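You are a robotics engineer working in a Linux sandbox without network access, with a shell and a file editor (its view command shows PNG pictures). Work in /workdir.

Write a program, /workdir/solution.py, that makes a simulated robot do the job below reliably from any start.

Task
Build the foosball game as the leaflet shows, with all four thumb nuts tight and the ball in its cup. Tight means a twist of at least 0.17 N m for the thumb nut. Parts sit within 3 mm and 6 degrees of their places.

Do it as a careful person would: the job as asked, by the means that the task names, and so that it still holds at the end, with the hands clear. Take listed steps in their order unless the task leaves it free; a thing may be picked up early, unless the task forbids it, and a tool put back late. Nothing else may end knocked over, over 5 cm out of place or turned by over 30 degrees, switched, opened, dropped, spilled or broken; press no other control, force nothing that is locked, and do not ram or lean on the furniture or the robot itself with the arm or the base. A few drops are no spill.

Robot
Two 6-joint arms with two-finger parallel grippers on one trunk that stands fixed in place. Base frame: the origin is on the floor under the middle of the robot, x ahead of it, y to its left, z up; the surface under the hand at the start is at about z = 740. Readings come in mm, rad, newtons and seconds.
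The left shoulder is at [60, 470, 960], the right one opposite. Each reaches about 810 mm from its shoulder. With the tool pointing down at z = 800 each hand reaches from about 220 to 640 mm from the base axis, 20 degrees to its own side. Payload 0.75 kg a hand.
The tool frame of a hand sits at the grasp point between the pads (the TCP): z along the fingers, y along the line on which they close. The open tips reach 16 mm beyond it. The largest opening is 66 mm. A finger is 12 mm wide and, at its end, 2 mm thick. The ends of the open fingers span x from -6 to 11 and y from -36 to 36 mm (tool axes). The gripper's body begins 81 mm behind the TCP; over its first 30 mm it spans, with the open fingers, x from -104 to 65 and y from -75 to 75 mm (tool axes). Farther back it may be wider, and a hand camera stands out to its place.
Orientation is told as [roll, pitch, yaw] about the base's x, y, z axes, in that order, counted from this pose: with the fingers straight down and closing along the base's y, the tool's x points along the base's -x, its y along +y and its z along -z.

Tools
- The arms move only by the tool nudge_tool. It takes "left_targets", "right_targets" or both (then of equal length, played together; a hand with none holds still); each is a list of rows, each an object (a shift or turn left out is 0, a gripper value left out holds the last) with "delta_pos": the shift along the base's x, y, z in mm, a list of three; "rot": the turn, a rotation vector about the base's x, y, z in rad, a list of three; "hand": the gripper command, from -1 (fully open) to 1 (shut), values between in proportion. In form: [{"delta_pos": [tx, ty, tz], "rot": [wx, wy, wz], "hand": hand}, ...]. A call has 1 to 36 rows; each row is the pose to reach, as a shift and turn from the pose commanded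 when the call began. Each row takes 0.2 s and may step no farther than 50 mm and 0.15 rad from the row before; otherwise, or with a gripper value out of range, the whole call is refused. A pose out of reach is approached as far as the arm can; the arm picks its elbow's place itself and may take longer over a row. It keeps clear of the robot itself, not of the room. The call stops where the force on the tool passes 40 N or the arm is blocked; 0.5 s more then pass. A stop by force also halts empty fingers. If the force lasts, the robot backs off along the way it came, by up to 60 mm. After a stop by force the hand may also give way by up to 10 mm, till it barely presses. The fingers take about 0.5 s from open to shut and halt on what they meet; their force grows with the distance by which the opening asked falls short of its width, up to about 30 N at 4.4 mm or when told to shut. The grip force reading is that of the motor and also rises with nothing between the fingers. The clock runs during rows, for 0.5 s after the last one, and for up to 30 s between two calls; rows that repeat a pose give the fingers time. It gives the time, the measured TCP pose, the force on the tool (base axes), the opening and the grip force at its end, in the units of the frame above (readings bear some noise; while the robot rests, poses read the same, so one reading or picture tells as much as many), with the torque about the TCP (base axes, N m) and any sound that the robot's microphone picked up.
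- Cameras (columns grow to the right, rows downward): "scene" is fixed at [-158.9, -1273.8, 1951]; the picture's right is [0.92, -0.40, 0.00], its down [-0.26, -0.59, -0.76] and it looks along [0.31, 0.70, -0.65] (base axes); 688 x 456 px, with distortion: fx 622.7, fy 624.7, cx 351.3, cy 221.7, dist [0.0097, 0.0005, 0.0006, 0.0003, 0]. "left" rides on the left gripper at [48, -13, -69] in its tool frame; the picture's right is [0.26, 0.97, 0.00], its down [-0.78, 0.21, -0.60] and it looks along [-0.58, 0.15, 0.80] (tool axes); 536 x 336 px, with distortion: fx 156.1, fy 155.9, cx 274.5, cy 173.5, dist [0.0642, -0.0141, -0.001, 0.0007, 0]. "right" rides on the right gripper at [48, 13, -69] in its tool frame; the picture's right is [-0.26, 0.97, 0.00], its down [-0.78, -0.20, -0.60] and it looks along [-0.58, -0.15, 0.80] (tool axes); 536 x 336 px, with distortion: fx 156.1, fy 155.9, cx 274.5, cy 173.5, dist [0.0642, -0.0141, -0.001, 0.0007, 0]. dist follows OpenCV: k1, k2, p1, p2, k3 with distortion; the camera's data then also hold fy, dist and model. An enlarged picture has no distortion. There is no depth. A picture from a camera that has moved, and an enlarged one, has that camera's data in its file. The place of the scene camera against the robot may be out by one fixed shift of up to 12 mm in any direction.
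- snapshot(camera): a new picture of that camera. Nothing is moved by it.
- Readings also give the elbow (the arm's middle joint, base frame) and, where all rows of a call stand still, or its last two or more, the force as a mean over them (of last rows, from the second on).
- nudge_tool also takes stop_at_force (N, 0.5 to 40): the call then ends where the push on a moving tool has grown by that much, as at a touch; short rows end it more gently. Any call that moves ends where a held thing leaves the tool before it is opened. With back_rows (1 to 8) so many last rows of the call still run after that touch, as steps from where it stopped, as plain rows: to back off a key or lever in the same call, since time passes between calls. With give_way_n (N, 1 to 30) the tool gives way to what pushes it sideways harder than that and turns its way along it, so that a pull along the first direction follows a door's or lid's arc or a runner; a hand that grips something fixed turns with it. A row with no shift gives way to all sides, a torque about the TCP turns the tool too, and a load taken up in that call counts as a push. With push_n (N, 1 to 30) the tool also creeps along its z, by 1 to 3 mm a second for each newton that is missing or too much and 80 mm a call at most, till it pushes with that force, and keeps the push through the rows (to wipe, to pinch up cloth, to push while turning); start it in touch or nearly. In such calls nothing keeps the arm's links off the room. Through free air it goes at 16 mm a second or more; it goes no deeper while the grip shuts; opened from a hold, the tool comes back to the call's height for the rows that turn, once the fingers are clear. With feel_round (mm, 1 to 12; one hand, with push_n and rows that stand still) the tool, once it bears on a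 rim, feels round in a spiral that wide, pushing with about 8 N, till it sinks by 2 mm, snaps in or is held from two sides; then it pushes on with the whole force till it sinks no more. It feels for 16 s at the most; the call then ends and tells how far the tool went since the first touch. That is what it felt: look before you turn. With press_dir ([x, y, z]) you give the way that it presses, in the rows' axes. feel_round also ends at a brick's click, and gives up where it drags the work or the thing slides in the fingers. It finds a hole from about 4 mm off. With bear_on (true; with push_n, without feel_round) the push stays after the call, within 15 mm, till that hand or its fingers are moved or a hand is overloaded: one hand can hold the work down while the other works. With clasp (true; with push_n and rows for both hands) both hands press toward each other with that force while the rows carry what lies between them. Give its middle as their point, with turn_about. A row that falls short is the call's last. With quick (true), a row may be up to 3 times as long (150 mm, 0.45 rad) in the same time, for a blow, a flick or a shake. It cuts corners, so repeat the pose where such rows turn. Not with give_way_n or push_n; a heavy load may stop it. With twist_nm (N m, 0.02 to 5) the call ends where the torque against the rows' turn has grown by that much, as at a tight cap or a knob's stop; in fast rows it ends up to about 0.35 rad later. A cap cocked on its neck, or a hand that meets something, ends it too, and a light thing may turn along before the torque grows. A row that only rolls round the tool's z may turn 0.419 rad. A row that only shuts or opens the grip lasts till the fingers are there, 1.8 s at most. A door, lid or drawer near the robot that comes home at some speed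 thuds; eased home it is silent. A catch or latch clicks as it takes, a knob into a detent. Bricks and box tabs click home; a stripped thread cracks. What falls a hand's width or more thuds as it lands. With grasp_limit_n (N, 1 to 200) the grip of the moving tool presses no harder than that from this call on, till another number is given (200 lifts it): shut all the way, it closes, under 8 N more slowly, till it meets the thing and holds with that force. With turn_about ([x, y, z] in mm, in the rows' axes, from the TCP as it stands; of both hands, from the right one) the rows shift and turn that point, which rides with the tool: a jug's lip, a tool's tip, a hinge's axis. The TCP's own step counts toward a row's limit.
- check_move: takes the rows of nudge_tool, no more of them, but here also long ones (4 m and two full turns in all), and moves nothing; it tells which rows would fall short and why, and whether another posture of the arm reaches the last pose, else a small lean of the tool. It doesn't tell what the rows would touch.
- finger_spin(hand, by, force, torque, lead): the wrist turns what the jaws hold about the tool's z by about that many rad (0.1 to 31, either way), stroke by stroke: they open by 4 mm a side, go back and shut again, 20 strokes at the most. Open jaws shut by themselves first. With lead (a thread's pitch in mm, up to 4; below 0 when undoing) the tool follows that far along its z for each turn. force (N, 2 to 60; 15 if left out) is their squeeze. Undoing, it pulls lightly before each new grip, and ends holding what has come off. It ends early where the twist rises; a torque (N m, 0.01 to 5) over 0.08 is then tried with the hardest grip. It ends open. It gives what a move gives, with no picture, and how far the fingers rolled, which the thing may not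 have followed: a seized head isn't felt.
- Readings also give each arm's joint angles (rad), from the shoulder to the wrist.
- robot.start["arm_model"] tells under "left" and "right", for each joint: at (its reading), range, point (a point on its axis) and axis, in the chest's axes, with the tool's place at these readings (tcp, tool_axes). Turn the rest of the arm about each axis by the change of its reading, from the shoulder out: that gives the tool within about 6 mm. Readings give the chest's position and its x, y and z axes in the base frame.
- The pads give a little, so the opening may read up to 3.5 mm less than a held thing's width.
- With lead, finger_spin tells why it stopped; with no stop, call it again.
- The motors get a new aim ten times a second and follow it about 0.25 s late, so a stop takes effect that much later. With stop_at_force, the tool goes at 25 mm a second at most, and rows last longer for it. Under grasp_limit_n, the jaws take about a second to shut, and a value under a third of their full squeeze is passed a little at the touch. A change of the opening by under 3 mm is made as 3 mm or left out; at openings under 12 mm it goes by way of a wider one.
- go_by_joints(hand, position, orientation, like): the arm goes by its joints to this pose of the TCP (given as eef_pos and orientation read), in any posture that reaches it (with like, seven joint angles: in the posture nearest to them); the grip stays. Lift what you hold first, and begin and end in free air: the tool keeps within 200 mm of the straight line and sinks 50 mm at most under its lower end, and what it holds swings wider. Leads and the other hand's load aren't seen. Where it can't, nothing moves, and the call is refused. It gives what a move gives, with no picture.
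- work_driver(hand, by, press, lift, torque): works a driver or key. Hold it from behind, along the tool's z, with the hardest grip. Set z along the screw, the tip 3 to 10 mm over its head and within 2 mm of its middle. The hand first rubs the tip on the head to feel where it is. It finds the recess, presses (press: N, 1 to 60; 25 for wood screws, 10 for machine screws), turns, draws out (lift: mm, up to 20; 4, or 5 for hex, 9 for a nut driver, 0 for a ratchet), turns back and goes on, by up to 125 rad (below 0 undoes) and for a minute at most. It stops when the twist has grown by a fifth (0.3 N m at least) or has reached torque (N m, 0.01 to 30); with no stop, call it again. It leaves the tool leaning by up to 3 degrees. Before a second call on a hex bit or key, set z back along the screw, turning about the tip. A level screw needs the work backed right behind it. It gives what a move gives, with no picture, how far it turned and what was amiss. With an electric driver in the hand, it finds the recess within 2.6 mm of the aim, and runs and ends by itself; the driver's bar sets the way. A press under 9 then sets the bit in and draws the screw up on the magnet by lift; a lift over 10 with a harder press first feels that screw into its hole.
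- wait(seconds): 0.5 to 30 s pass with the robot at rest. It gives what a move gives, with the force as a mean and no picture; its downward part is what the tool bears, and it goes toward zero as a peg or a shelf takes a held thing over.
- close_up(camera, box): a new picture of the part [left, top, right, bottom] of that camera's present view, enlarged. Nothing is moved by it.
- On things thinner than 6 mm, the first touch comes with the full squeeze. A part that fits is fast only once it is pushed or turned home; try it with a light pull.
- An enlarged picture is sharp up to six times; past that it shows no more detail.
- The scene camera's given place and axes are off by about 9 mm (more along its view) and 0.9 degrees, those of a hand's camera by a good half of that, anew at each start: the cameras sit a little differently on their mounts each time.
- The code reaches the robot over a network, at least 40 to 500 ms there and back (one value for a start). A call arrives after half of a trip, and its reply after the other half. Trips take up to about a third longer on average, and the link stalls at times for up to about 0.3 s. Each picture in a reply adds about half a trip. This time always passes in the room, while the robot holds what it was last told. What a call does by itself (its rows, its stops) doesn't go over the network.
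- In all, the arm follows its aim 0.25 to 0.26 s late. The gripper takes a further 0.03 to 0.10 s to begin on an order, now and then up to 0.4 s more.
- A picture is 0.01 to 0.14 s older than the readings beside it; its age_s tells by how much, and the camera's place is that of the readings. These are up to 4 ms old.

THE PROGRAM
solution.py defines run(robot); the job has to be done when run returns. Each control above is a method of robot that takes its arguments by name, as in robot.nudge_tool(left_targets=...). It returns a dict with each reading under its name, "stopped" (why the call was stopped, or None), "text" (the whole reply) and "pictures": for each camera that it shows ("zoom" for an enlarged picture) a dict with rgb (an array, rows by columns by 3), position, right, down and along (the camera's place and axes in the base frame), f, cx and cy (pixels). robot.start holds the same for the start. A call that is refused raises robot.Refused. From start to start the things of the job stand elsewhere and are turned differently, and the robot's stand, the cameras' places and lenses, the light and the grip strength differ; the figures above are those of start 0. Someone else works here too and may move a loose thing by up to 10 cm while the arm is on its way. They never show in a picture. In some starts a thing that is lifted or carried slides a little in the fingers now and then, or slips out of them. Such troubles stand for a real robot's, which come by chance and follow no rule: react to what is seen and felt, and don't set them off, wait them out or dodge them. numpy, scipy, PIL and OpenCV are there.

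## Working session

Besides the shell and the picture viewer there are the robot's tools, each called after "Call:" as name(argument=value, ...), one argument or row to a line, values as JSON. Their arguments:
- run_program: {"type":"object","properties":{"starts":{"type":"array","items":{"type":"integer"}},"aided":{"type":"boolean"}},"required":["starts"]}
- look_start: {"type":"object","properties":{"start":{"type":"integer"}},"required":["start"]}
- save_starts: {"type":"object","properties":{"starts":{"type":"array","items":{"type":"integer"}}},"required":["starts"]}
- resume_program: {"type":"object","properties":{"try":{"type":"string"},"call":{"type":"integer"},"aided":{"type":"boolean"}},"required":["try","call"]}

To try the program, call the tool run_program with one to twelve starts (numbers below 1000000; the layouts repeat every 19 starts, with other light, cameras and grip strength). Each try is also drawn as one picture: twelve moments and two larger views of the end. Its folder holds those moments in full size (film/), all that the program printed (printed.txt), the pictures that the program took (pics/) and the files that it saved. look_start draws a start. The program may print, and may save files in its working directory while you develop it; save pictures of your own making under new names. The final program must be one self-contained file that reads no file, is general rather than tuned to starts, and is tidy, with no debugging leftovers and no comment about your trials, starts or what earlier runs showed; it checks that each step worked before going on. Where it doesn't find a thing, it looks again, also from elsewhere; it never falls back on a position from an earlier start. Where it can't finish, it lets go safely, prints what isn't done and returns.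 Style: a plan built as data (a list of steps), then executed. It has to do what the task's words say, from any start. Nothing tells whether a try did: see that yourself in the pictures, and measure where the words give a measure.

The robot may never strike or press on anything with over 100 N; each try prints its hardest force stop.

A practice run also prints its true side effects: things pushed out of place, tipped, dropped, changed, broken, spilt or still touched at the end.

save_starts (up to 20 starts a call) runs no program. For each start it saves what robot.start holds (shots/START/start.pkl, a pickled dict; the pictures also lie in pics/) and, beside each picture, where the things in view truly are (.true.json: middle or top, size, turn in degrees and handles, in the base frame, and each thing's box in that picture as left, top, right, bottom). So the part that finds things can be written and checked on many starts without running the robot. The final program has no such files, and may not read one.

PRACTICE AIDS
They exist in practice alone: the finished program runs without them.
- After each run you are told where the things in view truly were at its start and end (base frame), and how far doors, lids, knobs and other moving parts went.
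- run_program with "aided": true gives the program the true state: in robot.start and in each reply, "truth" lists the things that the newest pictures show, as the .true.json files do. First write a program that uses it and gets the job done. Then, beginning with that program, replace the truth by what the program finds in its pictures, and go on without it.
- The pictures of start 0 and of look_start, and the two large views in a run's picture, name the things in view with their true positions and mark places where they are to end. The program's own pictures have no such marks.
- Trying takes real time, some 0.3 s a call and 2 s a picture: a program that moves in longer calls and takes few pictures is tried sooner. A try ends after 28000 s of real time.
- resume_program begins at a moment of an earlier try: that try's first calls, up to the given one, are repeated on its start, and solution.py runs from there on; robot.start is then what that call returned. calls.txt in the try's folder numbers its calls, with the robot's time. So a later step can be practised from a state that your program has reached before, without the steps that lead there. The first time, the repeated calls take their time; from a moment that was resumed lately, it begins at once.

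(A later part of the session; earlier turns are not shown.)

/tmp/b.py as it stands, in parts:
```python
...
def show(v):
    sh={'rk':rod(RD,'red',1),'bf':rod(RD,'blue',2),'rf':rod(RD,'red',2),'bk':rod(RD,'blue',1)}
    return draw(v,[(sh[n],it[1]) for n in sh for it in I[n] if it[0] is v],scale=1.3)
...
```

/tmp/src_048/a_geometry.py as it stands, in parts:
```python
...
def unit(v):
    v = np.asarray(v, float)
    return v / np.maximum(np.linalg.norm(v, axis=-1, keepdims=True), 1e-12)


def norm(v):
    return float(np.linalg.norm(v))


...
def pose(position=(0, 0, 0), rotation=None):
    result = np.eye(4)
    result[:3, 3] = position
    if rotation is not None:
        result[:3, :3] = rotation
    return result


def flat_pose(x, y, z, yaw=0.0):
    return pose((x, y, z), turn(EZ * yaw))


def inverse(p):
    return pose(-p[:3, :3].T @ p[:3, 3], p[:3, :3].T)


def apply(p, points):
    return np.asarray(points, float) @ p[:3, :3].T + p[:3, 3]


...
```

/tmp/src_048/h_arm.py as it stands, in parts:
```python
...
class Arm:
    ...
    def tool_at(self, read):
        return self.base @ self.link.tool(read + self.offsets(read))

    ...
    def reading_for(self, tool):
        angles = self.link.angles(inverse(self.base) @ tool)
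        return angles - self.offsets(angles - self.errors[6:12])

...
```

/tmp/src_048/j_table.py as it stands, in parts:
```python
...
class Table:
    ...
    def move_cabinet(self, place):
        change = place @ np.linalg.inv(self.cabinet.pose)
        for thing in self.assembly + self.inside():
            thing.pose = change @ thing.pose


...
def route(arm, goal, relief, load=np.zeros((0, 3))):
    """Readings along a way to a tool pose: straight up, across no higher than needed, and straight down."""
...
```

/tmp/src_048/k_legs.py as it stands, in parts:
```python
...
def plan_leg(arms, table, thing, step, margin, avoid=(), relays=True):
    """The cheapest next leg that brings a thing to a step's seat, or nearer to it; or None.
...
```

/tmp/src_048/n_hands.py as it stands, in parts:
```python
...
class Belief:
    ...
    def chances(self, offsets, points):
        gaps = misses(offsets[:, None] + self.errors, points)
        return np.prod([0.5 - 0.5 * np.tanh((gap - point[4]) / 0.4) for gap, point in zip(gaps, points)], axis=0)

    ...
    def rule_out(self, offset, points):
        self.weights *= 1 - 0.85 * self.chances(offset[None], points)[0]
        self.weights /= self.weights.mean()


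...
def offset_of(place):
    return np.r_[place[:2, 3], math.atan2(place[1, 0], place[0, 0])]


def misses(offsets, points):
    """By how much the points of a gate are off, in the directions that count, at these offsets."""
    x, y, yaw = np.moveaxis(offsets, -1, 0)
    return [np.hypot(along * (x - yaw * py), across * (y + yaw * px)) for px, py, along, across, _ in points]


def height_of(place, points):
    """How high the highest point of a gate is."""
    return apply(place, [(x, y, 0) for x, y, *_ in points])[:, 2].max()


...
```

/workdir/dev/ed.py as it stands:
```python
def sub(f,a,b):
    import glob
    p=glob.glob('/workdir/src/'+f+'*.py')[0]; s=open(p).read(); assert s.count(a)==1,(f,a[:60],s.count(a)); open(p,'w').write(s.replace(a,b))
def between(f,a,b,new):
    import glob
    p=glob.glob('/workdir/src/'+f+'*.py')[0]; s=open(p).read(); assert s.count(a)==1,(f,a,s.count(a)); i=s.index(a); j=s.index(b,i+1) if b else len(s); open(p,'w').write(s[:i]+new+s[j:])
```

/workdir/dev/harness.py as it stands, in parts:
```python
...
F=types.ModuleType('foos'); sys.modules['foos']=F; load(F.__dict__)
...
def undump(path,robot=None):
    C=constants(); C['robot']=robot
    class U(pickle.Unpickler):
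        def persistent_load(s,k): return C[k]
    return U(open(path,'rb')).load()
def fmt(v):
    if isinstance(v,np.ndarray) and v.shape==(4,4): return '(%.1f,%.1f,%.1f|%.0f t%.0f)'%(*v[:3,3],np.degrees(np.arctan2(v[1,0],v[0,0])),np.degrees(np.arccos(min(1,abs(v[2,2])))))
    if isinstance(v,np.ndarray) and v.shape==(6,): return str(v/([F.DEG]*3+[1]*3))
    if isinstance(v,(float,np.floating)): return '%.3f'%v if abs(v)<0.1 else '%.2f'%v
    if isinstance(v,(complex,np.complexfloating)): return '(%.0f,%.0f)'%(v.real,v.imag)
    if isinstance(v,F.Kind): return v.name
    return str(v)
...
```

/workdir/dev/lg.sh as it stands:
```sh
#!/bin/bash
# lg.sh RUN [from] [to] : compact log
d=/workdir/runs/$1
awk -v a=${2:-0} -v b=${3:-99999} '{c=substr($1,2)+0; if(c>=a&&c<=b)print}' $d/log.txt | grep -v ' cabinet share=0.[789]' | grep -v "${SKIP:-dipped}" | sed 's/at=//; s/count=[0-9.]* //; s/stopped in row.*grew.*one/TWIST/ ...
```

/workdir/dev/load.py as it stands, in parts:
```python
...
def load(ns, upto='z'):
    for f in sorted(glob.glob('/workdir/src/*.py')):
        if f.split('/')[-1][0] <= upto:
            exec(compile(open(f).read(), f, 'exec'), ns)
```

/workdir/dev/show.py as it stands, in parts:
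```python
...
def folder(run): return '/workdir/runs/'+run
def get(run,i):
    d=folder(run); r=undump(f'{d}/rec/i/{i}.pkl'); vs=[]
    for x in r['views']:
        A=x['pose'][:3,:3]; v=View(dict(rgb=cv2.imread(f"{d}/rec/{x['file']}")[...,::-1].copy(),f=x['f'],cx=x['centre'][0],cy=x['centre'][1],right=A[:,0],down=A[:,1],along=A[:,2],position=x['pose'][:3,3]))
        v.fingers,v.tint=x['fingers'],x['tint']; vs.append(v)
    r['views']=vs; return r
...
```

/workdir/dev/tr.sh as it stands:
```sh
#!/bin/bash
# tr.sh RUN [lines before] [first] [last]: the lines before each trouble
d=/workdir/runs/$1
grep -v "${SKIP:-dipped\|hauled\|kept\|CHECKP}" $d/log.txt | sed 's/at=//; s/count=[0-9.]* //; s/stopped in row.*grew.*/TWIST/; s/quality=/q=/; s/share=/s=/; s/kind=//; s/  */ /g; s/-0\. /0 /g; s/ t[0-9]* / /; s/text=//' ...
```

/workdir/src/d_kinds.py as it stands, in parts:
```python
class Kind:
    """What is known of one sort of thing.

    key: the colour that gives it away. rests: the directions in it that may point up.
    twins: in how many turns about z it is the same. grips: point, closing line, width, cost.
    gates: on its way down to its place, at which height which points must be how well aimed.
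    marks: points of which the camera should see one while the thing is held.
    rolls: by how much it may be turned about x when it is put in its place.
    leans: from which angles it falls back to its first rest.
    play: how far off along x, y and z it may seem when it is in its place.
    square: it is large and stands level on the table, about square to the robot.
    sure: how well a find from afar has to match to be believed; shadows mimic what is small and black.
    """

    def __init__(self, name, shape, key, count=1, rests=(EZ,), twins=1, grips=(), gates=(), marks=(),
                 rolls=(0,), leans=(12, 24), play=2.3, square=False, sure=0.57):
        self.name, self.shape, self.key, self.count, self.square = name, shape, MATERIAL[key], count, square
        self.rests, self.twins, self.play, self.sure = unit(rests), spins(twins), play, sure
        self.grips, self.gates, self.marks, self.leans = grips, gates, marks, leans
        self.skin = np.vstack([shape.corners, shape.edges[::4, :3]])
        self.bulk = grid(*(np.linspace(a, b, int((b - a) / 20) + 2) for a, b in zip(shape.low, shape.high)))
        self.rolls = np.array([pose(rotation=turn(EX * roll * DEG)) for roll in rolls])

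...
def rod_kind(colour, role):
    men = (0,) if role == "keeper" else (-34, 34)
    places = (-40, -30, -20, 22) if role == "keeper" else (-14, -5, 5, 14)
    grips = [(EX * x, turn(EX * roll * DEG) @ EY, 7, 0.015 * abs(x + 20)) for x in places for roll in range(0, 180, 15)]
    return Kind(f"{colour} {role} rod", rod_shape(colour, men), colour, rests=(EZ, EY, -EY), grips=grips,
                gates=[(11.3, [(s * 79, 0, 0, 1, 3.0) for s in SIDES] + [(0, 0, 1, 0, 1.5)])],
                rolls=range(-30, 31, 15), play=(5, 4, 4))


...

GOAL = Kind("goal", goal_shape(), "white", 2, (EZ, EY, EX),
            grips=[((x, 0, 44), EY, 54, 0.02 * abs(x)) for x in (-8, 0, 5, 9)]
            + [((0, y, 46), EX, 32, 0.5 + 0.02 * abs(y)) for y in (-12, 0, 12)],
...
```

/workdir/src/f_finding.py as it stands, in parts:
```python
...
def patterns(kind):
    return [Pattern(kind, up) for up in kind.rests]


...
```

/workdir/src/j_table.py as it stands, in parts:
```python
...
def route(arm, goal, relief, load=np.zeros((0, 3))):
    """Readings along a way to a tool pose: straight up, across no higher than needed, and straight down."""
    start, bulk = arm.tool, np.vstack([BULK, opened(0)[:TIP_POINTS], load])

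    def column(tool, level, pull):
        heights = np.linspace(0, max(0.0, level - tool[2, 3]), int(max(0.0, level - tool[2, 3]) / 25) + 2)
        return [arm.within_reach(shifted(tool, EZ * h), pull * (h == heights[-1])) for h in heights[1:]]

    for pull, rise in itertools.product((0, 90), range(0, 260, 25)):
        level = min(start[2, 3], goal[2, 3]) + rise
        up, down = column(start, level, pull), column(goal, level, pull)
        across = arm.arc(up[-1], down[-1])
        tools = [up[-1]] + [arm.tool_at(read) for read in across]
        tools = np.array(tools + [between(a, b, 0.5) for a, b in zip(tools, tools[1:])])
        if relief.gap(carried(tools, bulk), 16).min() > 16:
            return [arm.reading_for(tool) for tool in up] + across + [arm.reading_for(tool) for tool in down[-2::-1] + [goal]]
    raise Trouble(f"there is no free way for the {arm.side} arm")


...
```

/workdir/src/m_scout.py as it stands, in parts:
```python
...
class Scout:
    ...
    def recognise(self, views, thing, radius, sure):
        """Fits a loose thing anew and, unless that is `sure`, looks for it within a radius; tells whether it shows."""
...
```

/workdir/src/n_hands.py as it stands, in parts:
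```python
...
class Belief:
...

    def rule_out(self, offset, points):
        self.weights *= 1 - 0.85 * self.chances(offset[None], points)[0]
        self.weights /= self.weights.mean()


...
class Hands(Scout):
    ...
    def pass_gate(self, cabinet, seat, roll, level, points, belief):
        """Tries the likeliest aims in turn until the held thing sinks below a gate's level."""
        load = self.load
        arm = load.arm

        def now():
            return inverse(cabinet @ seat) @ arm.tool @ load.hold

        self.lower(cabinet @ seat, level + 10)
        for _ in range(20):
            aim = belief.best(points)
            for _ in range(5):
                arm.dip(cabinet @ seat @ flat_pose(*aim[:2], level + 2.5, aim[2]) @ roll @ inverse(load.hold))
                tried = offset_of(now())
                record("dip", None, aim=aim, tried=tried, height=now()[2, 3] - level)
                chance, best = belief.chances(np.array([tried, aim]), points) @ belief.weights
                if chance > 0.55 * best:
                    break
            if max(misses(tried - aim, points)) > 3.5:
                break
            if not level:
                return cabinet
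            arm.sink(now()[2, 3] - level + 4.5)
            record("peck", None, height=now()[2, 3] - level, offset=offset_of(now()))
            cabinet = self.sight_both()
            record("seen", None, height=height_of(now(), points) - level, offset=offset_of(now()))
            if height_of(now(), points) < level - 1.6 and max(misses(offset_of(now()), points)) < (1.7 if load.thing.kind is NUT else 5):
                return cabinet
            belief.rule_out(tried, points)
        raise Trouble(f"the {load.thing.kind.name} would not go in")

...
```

View /tmp/m.png

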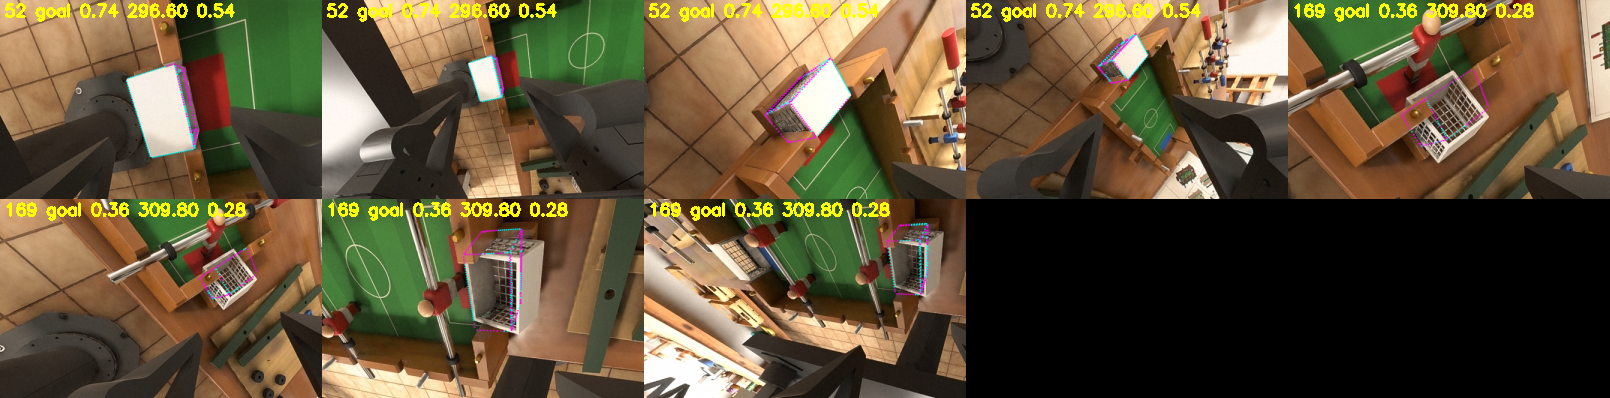

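```bash
cd /workdir; SKIP='dipped|hauled|stroke|wring|tile|nook|cabinet|series|pull' W=140 dev/lg.sh 048_start17 578 624 | grep -v "kept\|refound\|dipped"; python3 dev/show.py 048_start17 154n,156n,158n,160n,162n,163n 0.5; sed -n 1,52p src/c_parts.py
```

```text
c583 t838 #150 red forward rod s=0.77 weakest=0.75 (448.1,137.3,814.4|180 t6)
c583 t838 seated miss=[[-0.8, 0.4, 0.2], [-0.8, -0.0, 1.2]]
c583 t838 CHECKPOINT done=3 cpu=166
c583 t838 series total=50.32 series=[]
c585 t849 reviewed goal s=0.77 shows=True
c585 t849 reviewed goal s=0.89 shows=True
c585 t849 reviewed red forward rod s=0.79 shows=True
c589 t854 leg arm=left cost=0.74 last=True start=(518.2,486.1,804.8|-167 t11) end=(462.5,-0.7,820.9|2 t17)
c594 t861 #154 red keeper rod s=0.77 weakest=0.73 (534.2,490.9,797.8|11 t9)
c597 t865 close in miss=[-0.85 -0.45 0.79]
c599 t867 shut opening=9.00 miss=[ 0.2 -0.08 -0.35 1.75 0.22 -0.43]
c602 t869 #155 red keeper rod s=0.73 weakest=0.67 (533.5,490.8,825.3|12 t8)
c605 t877 #156 red keeper rod s=0.67 weakest=0.64 (448.4,-0.2,848.2|180 t17)
c608 t878 #158 red keeper rod s=0.68 weakest=0.65 (451.1,-2.8,834.7|-180 t15)
c609 t881 dip aim=[0. 0. 0.] tried=[-2.84 -1.05 0 ] height=-1.83
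c610 t883 dip aim=[0. 0. 0.] tried=[0.18 2.03 0. ] height=5.25
c611 t885 peck height=-5.50 offset=[-0.45 0.78 0 ]
c613 t885 #160 red keeper rod s=0.58 weakest=0.53 (447.1,-4.5,820.1|180 t15)
c613 t885 #161 red keeper rod s=0.58 weakest=0.54 (447.1,-4.6,820.2|-180 t16)
c613 t885 seen height=-4.88 offset=[-0.37 0.78 0. ]
c624 t901 #165 red keeper rod s=0.68 weakest=0.56 (446.3,-3.4,814.4|-180 t9)
c624 t901 seated miss=[[0.1, 0.3, 0.2], [0.1, 0.7, 1.2]]
c624 t901 CHECKPOINT done=4 cpu=177
c624 t901 series total=48.77 series=[]


# ---------------------------------------------------------------- the parts

TABLE = 740.0
BOARD = 8.0
WALL_TOP, PITCH_LEVEL, POCKET_FLOOR, ROD_LEVEL, CUP_FLOOR = 82.0, 28.0, 25.0, 73.7, 56.4
STUD, STUD_TOP, PIN_TOP = (70.0, 79.0), 103.0, 91.0
RAIL_HEIGHT, RAIL_TOP, BALL_RADIUS = 12.0, 94.0, 9.0
SIDES = (-1, 1)


def cabinet_shape():
    """x runs to the blue end, the cup hangs on the -y side, the origin is on the table."""
    top, pitch = WALL_TOP, PITCH_LEVEL
    solids = [box("pitch", (-135.3, 135.3), (-73, 73), (24, pitch)), box("wood", (-135, 135), (-73, 73), (16, 24)),
              box("wood", (-13.3, 13.3), (-111.7, -108.2), (53, 63.5), 0.6),
              box("wood", (-13.3, 13.3), (-88.5, -84), (53, 63.5), 0.6),
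              box("wood", (-13.3, 13.3), (-111.7, -84), (53, CUP_FLOOR), 0.6)]
    lines = [painted_line([(0, -73, pitch), (0, 73, pitch)], 1.2), painted_circle(EZ * pitch, 24, 1.2)]
    cuts = [-147] + [x + s * 4.35 for x in (-105, -35, 35, 105) for s in SIDES] + [147]
    for s in SIDES:
        wall = (s * 72.9, s * 85)
        solids += [box("wood", (-147, 147), wall, (15.6, 70.6), 1.0),
                   box("red" if s < 0 else "blue", (s * 102.45, s * 135.3), (-29.4, 29.4), (27, pitch + 0.05)),
                   box("wood", (s * 135, s * 174.4), (-33.3, 33.3), (18, POCKET_FLOOR), 1.0),
                   box("wood", (s * 168.5, s * 174.4), (-33.3, 33.3), (23, 33.6), 1.0),
                   box("wood", (s * 9.8, s * 13.3), (-111.7, -84), (53, 63.5), 0.6)]
        for a, b in zip(cuts[::2], cuts[1::2]):
            profile = ((a, 68), (b, 68), (a, top - 2.2), (b, top - 2.2), (a + 2.2, top), (b - 2.2, top))
            solids.append(hull("wood", [(x, y, z) for y in wall for x, z in profile], 0.5))
        lines.append(painted_line([(s * x, y, pitch) for x, y in
                                   ((135, 46.65), (83.7, 46.65), (83.7, -46.65), (135, -46.65))], 1.2))
        for t in SIDES:
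            stud = np.array([s * STUD[0], t * STUD[1], 0])
            solids += [box("wood", (s * 134.8, s * 147), (t * 27.7, t * 76), (15.6, top), 1.0),
                       box("wood", (s * 145, s * 174.4), (t * 27.5, t * 33.3), (23, 33.6), 1.0),
                       box("wood", (s * 122, s * 147), (t * 60, t * 85), (0, 16), 1.0),
                       cylinder("steel", stud + EZ * (top - 1), stud + EZ * STUD_TOP, 3.05, 1.0),
                       cylinder("brass", (s * 141, t * 43, top - 1), (s * 141, t * 43, PIN_TOP), 2.55, 2.0)]
    return Shape(solids, lines)


def goal_shape():
    """Open toward -x."""
    solids = [box("white", (-16, 16), (-27, 27), heights, 0.6) for heights in ((0, 3), (47, 50))]
    solids.append(box("net", (14, 15.5), (-24, 24), (3, 47)))
    for s in SIDES:
        solids.append(box("net", (-13, 13), (s * 25, s * 26.5), (3, 47)))
        solids += [box("white", (t * 13, t * 16), (s * 24, s * 27), (1, 49), 0.6) for t in SIDES]
    return Shape(solids)
```

View /tmp/m.png

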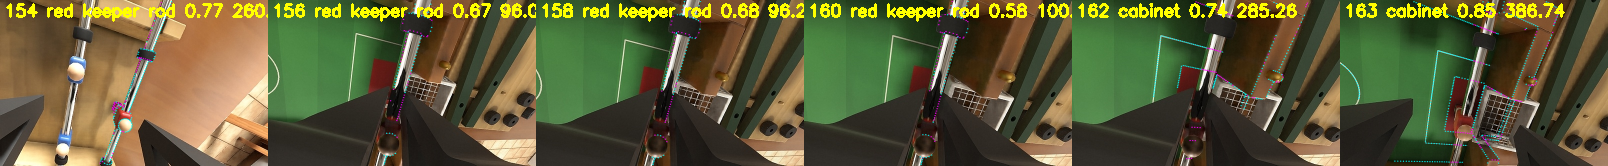

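```bash
cd /workdir; cat > /tmp/t6.py <<'E'
import sys; sys.argv=['x']; exec(open('/workdir/dev/show.py').read().split("if __name__")[0])
run='048_start17'; b=undump(folder(run)+'/ck583.pkl'); T=b.table; arm=b.arms[0]
a,z=get(run,155),get(run,156); kind=RODS['red','keeper']
ta,tz=(r['views'][0].pose@inverse(arm.mount) for r in (a,z)); hold=inverse(ta)@a['bodies'][0][1]
arm.read=arm.reading_for(ta); rod=[t for t in T.loose if t.kind is kind][0]
relief=T.relief(rod); load=apply(hold,kind.bulk); path=route(arm,tz,relief,load)
goal=[t for s,t in T.seated.items() if s.title=='goal at the red end'][0]; print(fmt(goal.pose),fmt(hold),fmt(inverse(tz)@z['bodies'][0][1]))
for r in path:
    t=arm.tool_at(r); p=apply(t@hold,kind.skin); d=np.linalg.norm(p[:,None]-apply(goal.pose,GOAL.skin)[None],axis=2)
    h=np.linalg.norm(apply(t,BULK)[:,None]-apply(goal.pose,GOAL.skin)[None],axis=2).min()
    if d.min()<90: print(fmt(t),np.degrees(r).round(),'rod %.0f'%d.min(),kind.skin[d.min(1).argmin()].round(),'hand %.0f'%h)
print(len(path))
E
python3 /tmp/t6.py; grep -n "^60[2-5]\b" runs/048_start17/calls.txt | cut -c1-200
```

```text
(446.9,-48.2,764.5|-90 t1) (-15.4,0.2,4.7|180 t9) (-15.3,0.4,4.5|180 t9)
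(485.6,38.0,930.7|16 t16) [-45. -34.  36.  -4.  72. 121.] rod 87 [  5.   4. -42.] hand 116
(474.6,19.8,931.5|9 t17) [-46. -33.  35.  -5.  72. 126.] rod 79 [  5.   4. -42.] hand 111
(462.8,1.9,932.4|2 t18) [-48. -33.  34.  -5.  71. 132.] rod 74 [  5.   4. -42.] hand 111
(462.8,1.9,913.0|2 t18) [-48. -33.  37.  -5.  68. 132.] rod 55 [  5.   4. -42.] hand 92
(462.8,1.9,893.6|2 t18) [-48. -32.  40.  -5.  64. 132.] rod 37 [  5.   4. -42.] hand 72
(462.8,1.9,874.2|2 t18) [-48. -31.  42.  -5.  61. 133.] rod 22 [ -3.   4. -42.] hand 53
(462.8,1.9,854.8|2 t18) [-48. -30.  43.  -6.  59. 133.] rod 18 [ -3.   4. -42.] hand 33
35
602:602 868.8 s close_up
603:603 876.6 s nudge_tool
604:604 876.6 s close_up
605:605 876.7 s close_up
```

```bash
cd /workdir; python3 - <<'E'
exec(open('/workdir/dev/ed.py').read())
sub('j_','''            return [arm.reading_for(tool) for tool in up] + across + [arm.reading_for(tool) for tool in down[-2::-1] + [goal]]
''','''            rising, sinking = ([arm.reading_for(tool) for tool in part] for part in (up, down[-2::-1] + [goal]))
            before = (rising + across)[-2]
            braking = [before + (across[-1] - before) * share for share in (0.55, 0.85, 1, 1)]
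            return rising + across[:-1] + braking + sinking
''')
sub('j_','''straight up, across no higher than needed, and straight down."""''','''straight up, across no higher than needed, to a halt, and straight down."""''')
sub('j_','.min() > 16:','.min() > 16 + 0.05 * np.abs(load).max(initial=0):')
sub('d_','rolls=range(-30, 31, 15), play','rolls=(-30, -15, 0) + ((8,) if role == "keeper" else (15, 30)), play')
sub('d_','''    leans: from which''','''    tips: further directions that may point up when it leans on something.
    leans: from which''')
sub('d_','rolls=(0,), leans=(12, 24), play','rolls=(0,), tips=(), leans=(12, 24), play')
sub('d_','self.grips, self.gates, self.marks, self.leans = grips, gates, marks, leans','self.grips, self.gates, self.marks, self.tips, self.leans = grips, gates, marks, tips, leans')
sub('d_','''(EZ, EY, EX),
''','''(EZ, EY, EX), tips=[unit((s, 0, 0.9)) for s in SIDES],
''')
sub('f_','for up in kind.rests]','for up in [*kind.rests, *kind.tips]]')
sub('n_','''            if height_of(now(), points) < level - 1.6 and max(misses(offset_of(now()), points)) < (1.7 if load.thing.kind is NUT else 5):
                return cabinet
            belief.rule_out(tried, points)
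''','''            depth, seen = level - height_of(now(), points), offset_of(now())
            if depth > 1.6 and max(misses(seen, points)) < (1.1 * depth if load.thing.kind is NUT else 5):
                return cabinet
            belief.rule_out([(tried + seen) / 2, seen], points)
''')
sub('n_','''    def rule_out(self, offset, points):
        self.weights *= 1 - 0.85 * self.chances(offset[None], points)[0]
''','''    def rule_out(self, offsets, points):
        self.weights *= np.prod(1 - 0.65 * self.chances(np.array(offsets), points), axis=0)
''')
sub('n_','for _ in range(20):\n            aim = belief','for _ in range(28):\n            aim = belief')
E
cat > /tmp/t7.py <<'E'
import sys; sys.argv=['x']; exec(open('/workdir/dev/show.py').read().split("if __name__")[0])
run='048_start17'; b=undump(folder(run)+'/ck624.pkl'); T=b.table; T.move_cabinet(flat_pose(441.6,71.2,740,92*DEG))
s=[s for s in T.seated if s.title=='goal at the red end'][0]; g=T.seated.pop(s); T.loose.append(g)
F.record=lambda tag,*a,**k: print(tag,k.get('quality'),fmt(a[1][0][1]))
v=get(run,177)['views']; print(b.recognise(v,g,80,0.8),fmt(g.pose),g.pose[2,:3])
leg=plan_leg(b.arms,T,g,s,10); print(leg and (leg.cost,leg.last,fmt(leg.tool),fmt(leg.end@leg.grasp)))
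E
python3 /tmp/t7.py;  SKIP='dipped\|hauled\|stroke\|wring\|tile\|nook\|review' W=150 dev/tr.sh 048_start18 7 1 4
```

```text
kept 0.16791420962030146 (449.5,-82.8,751.3|-88 t13)
refound 0.20148159186295322 (422.8,-78.4,780.9|92 t89)
False (446.6,-79.4,764.5|-88 t1) [-0.02  0.    1.  ]
(np.float64(0.5013318382625661), True, '(449.2,-80.3,818.5|-178 t1)', '(449.6,-80.4,819.0|-178 t0)')
c545 #171 cabinet s=0.75 (375.9,-17.4,739.7|-90 t0)
c545 seen height=2.19 offset=[1. 0.3 0. ]
c546 dip aim=[-0.05 0.15 0. ] tried=[ 3.4 -2.15 0. ] height=-0.58
c547 dip aim=[-0.05 0.15 0. ] tried=[ 4.28 -5.97 0.01] height=-3.13
c548 dip aim=[-0.05 0.15 0. ] tried=[ 5.74 -7.07 0.02] height=-4.06
c549 dip aim=[-0.05 0.15 0. ] tried=[ 4.09 -7.62 0.02] height=-4.24
c550 dip aim=[-0.05 0.15 0. ] tried=[ 4.04 -8.18 0.02] height=-4.41
c550 trouble the blue keeper rod would not go in
--
c1164 #335 refound thumb nut q=0.71 (378.9,-472.9,752.4|97 t89)
c1164 leg arm=right cost=6.04 last=False start=(376.2,-457.6,759.0|-80 t19) end=(427.1,-463.3,761.2|-56 t24)
c1168 #336 thumb nut s=0.52 weakest=0.53 (378.6,-471.8,751.9|98 t87)
c1171 close in miss=[ 0.6 -0.6 -0.76]
c1173 shut opening=21.40 miss=[-0.04 -0.03 0.11 -0.02 -1. -0.9 ]
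c1176 #337 thumb nut s=0.30 weakest=0.32 (378.3,-473.9,783.8|53 t89)
c1176 #338 thumb nut s=0.38 weakest=0.40 (378.6,-472.4,781.6|-75 t85)
c1176 trouble the thumb nut does not sit in the fingers as it should
--
c1180 #339 thumb nut s=0.29 weakest=0.33 (359.8,-482.2,776.0|149 t89)
c1180 #340 thumb nut s=0.29 weakest=0.31 (359.3,-482.0,778.1|150 t88)
c1180 trouble the thumb nut does not sit in the fingers as it should
--
c1184 #341 thumb nut s=0.28 weakest=0.32 (367.9,-490.5,776.8|139 t88)
c1184 #342 thumb nut s=0.30 weakest=0.32 (367.2,-490.2,779.4|145 t87)
c1184 trouble the thumb nut does not sit in the fingers as it should
--
```

```bash
cd /workdir && ls src dev && wc -l src/*.py && ls runs | tail -15 && df -h /workdir /tmp | head
```

```text
dev:
__pycache__
aid.py
build.py
dims.py
draw.py
ed.py
env.py
ex.py
fr.py
harness.py
lg.sh
load.py
log.pkl
mont.py
nutstat.py
ortho.py
rec.py
recs.py
res.sh
show.py
state.pkl
state2.pkl
state3.pkl
state4.pkl
stub.py
t_boards.py
t_find.py
t_plan.py
t_shade.py
t_survey.py
tpose.py
tr.sh
truth.py
tune.py

src:
a_geometry.py
b_solids.py
c_parts.py
d_kinds.py
e_vision.py
f_finding.py
g_kinematics.py
h_arm.py
i_calibration.py
j_table.py
k_legs.py
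l_station.py
m_scout.py
n_hands.py
o_builder.py
   131 src/a_geometry.py
   172 src/b_solids.py
   115 src/c_parts.py
   143 src/d_kinds.py
   247 src/e_vision.py
   275 src/f_finding.py
    63 src/g_kinematics.py
   269 src/h_arm.py
   106 src/i_calibration.py
   207 src/j_table.py
   178 src/k_legs.py
   177 src/l_station.py
   276 src/m_scout.py
   459 src/n_hands.py
   196 src/o_builder.py
  3014 total
045_start13
046_start13
047_start13
048_start14
048_start15
048_start16
048_start17
048_start18
048_start19
048_start21
048_start23
048_start25
048_start28
m12.pkl
m2.pkl
Filesystem      Size  Used Avail Use% Mounted on
/dev/vda        252G  8.8G   73G  11% /
/dev/vda        252G  8.8G   73G  11% /
```

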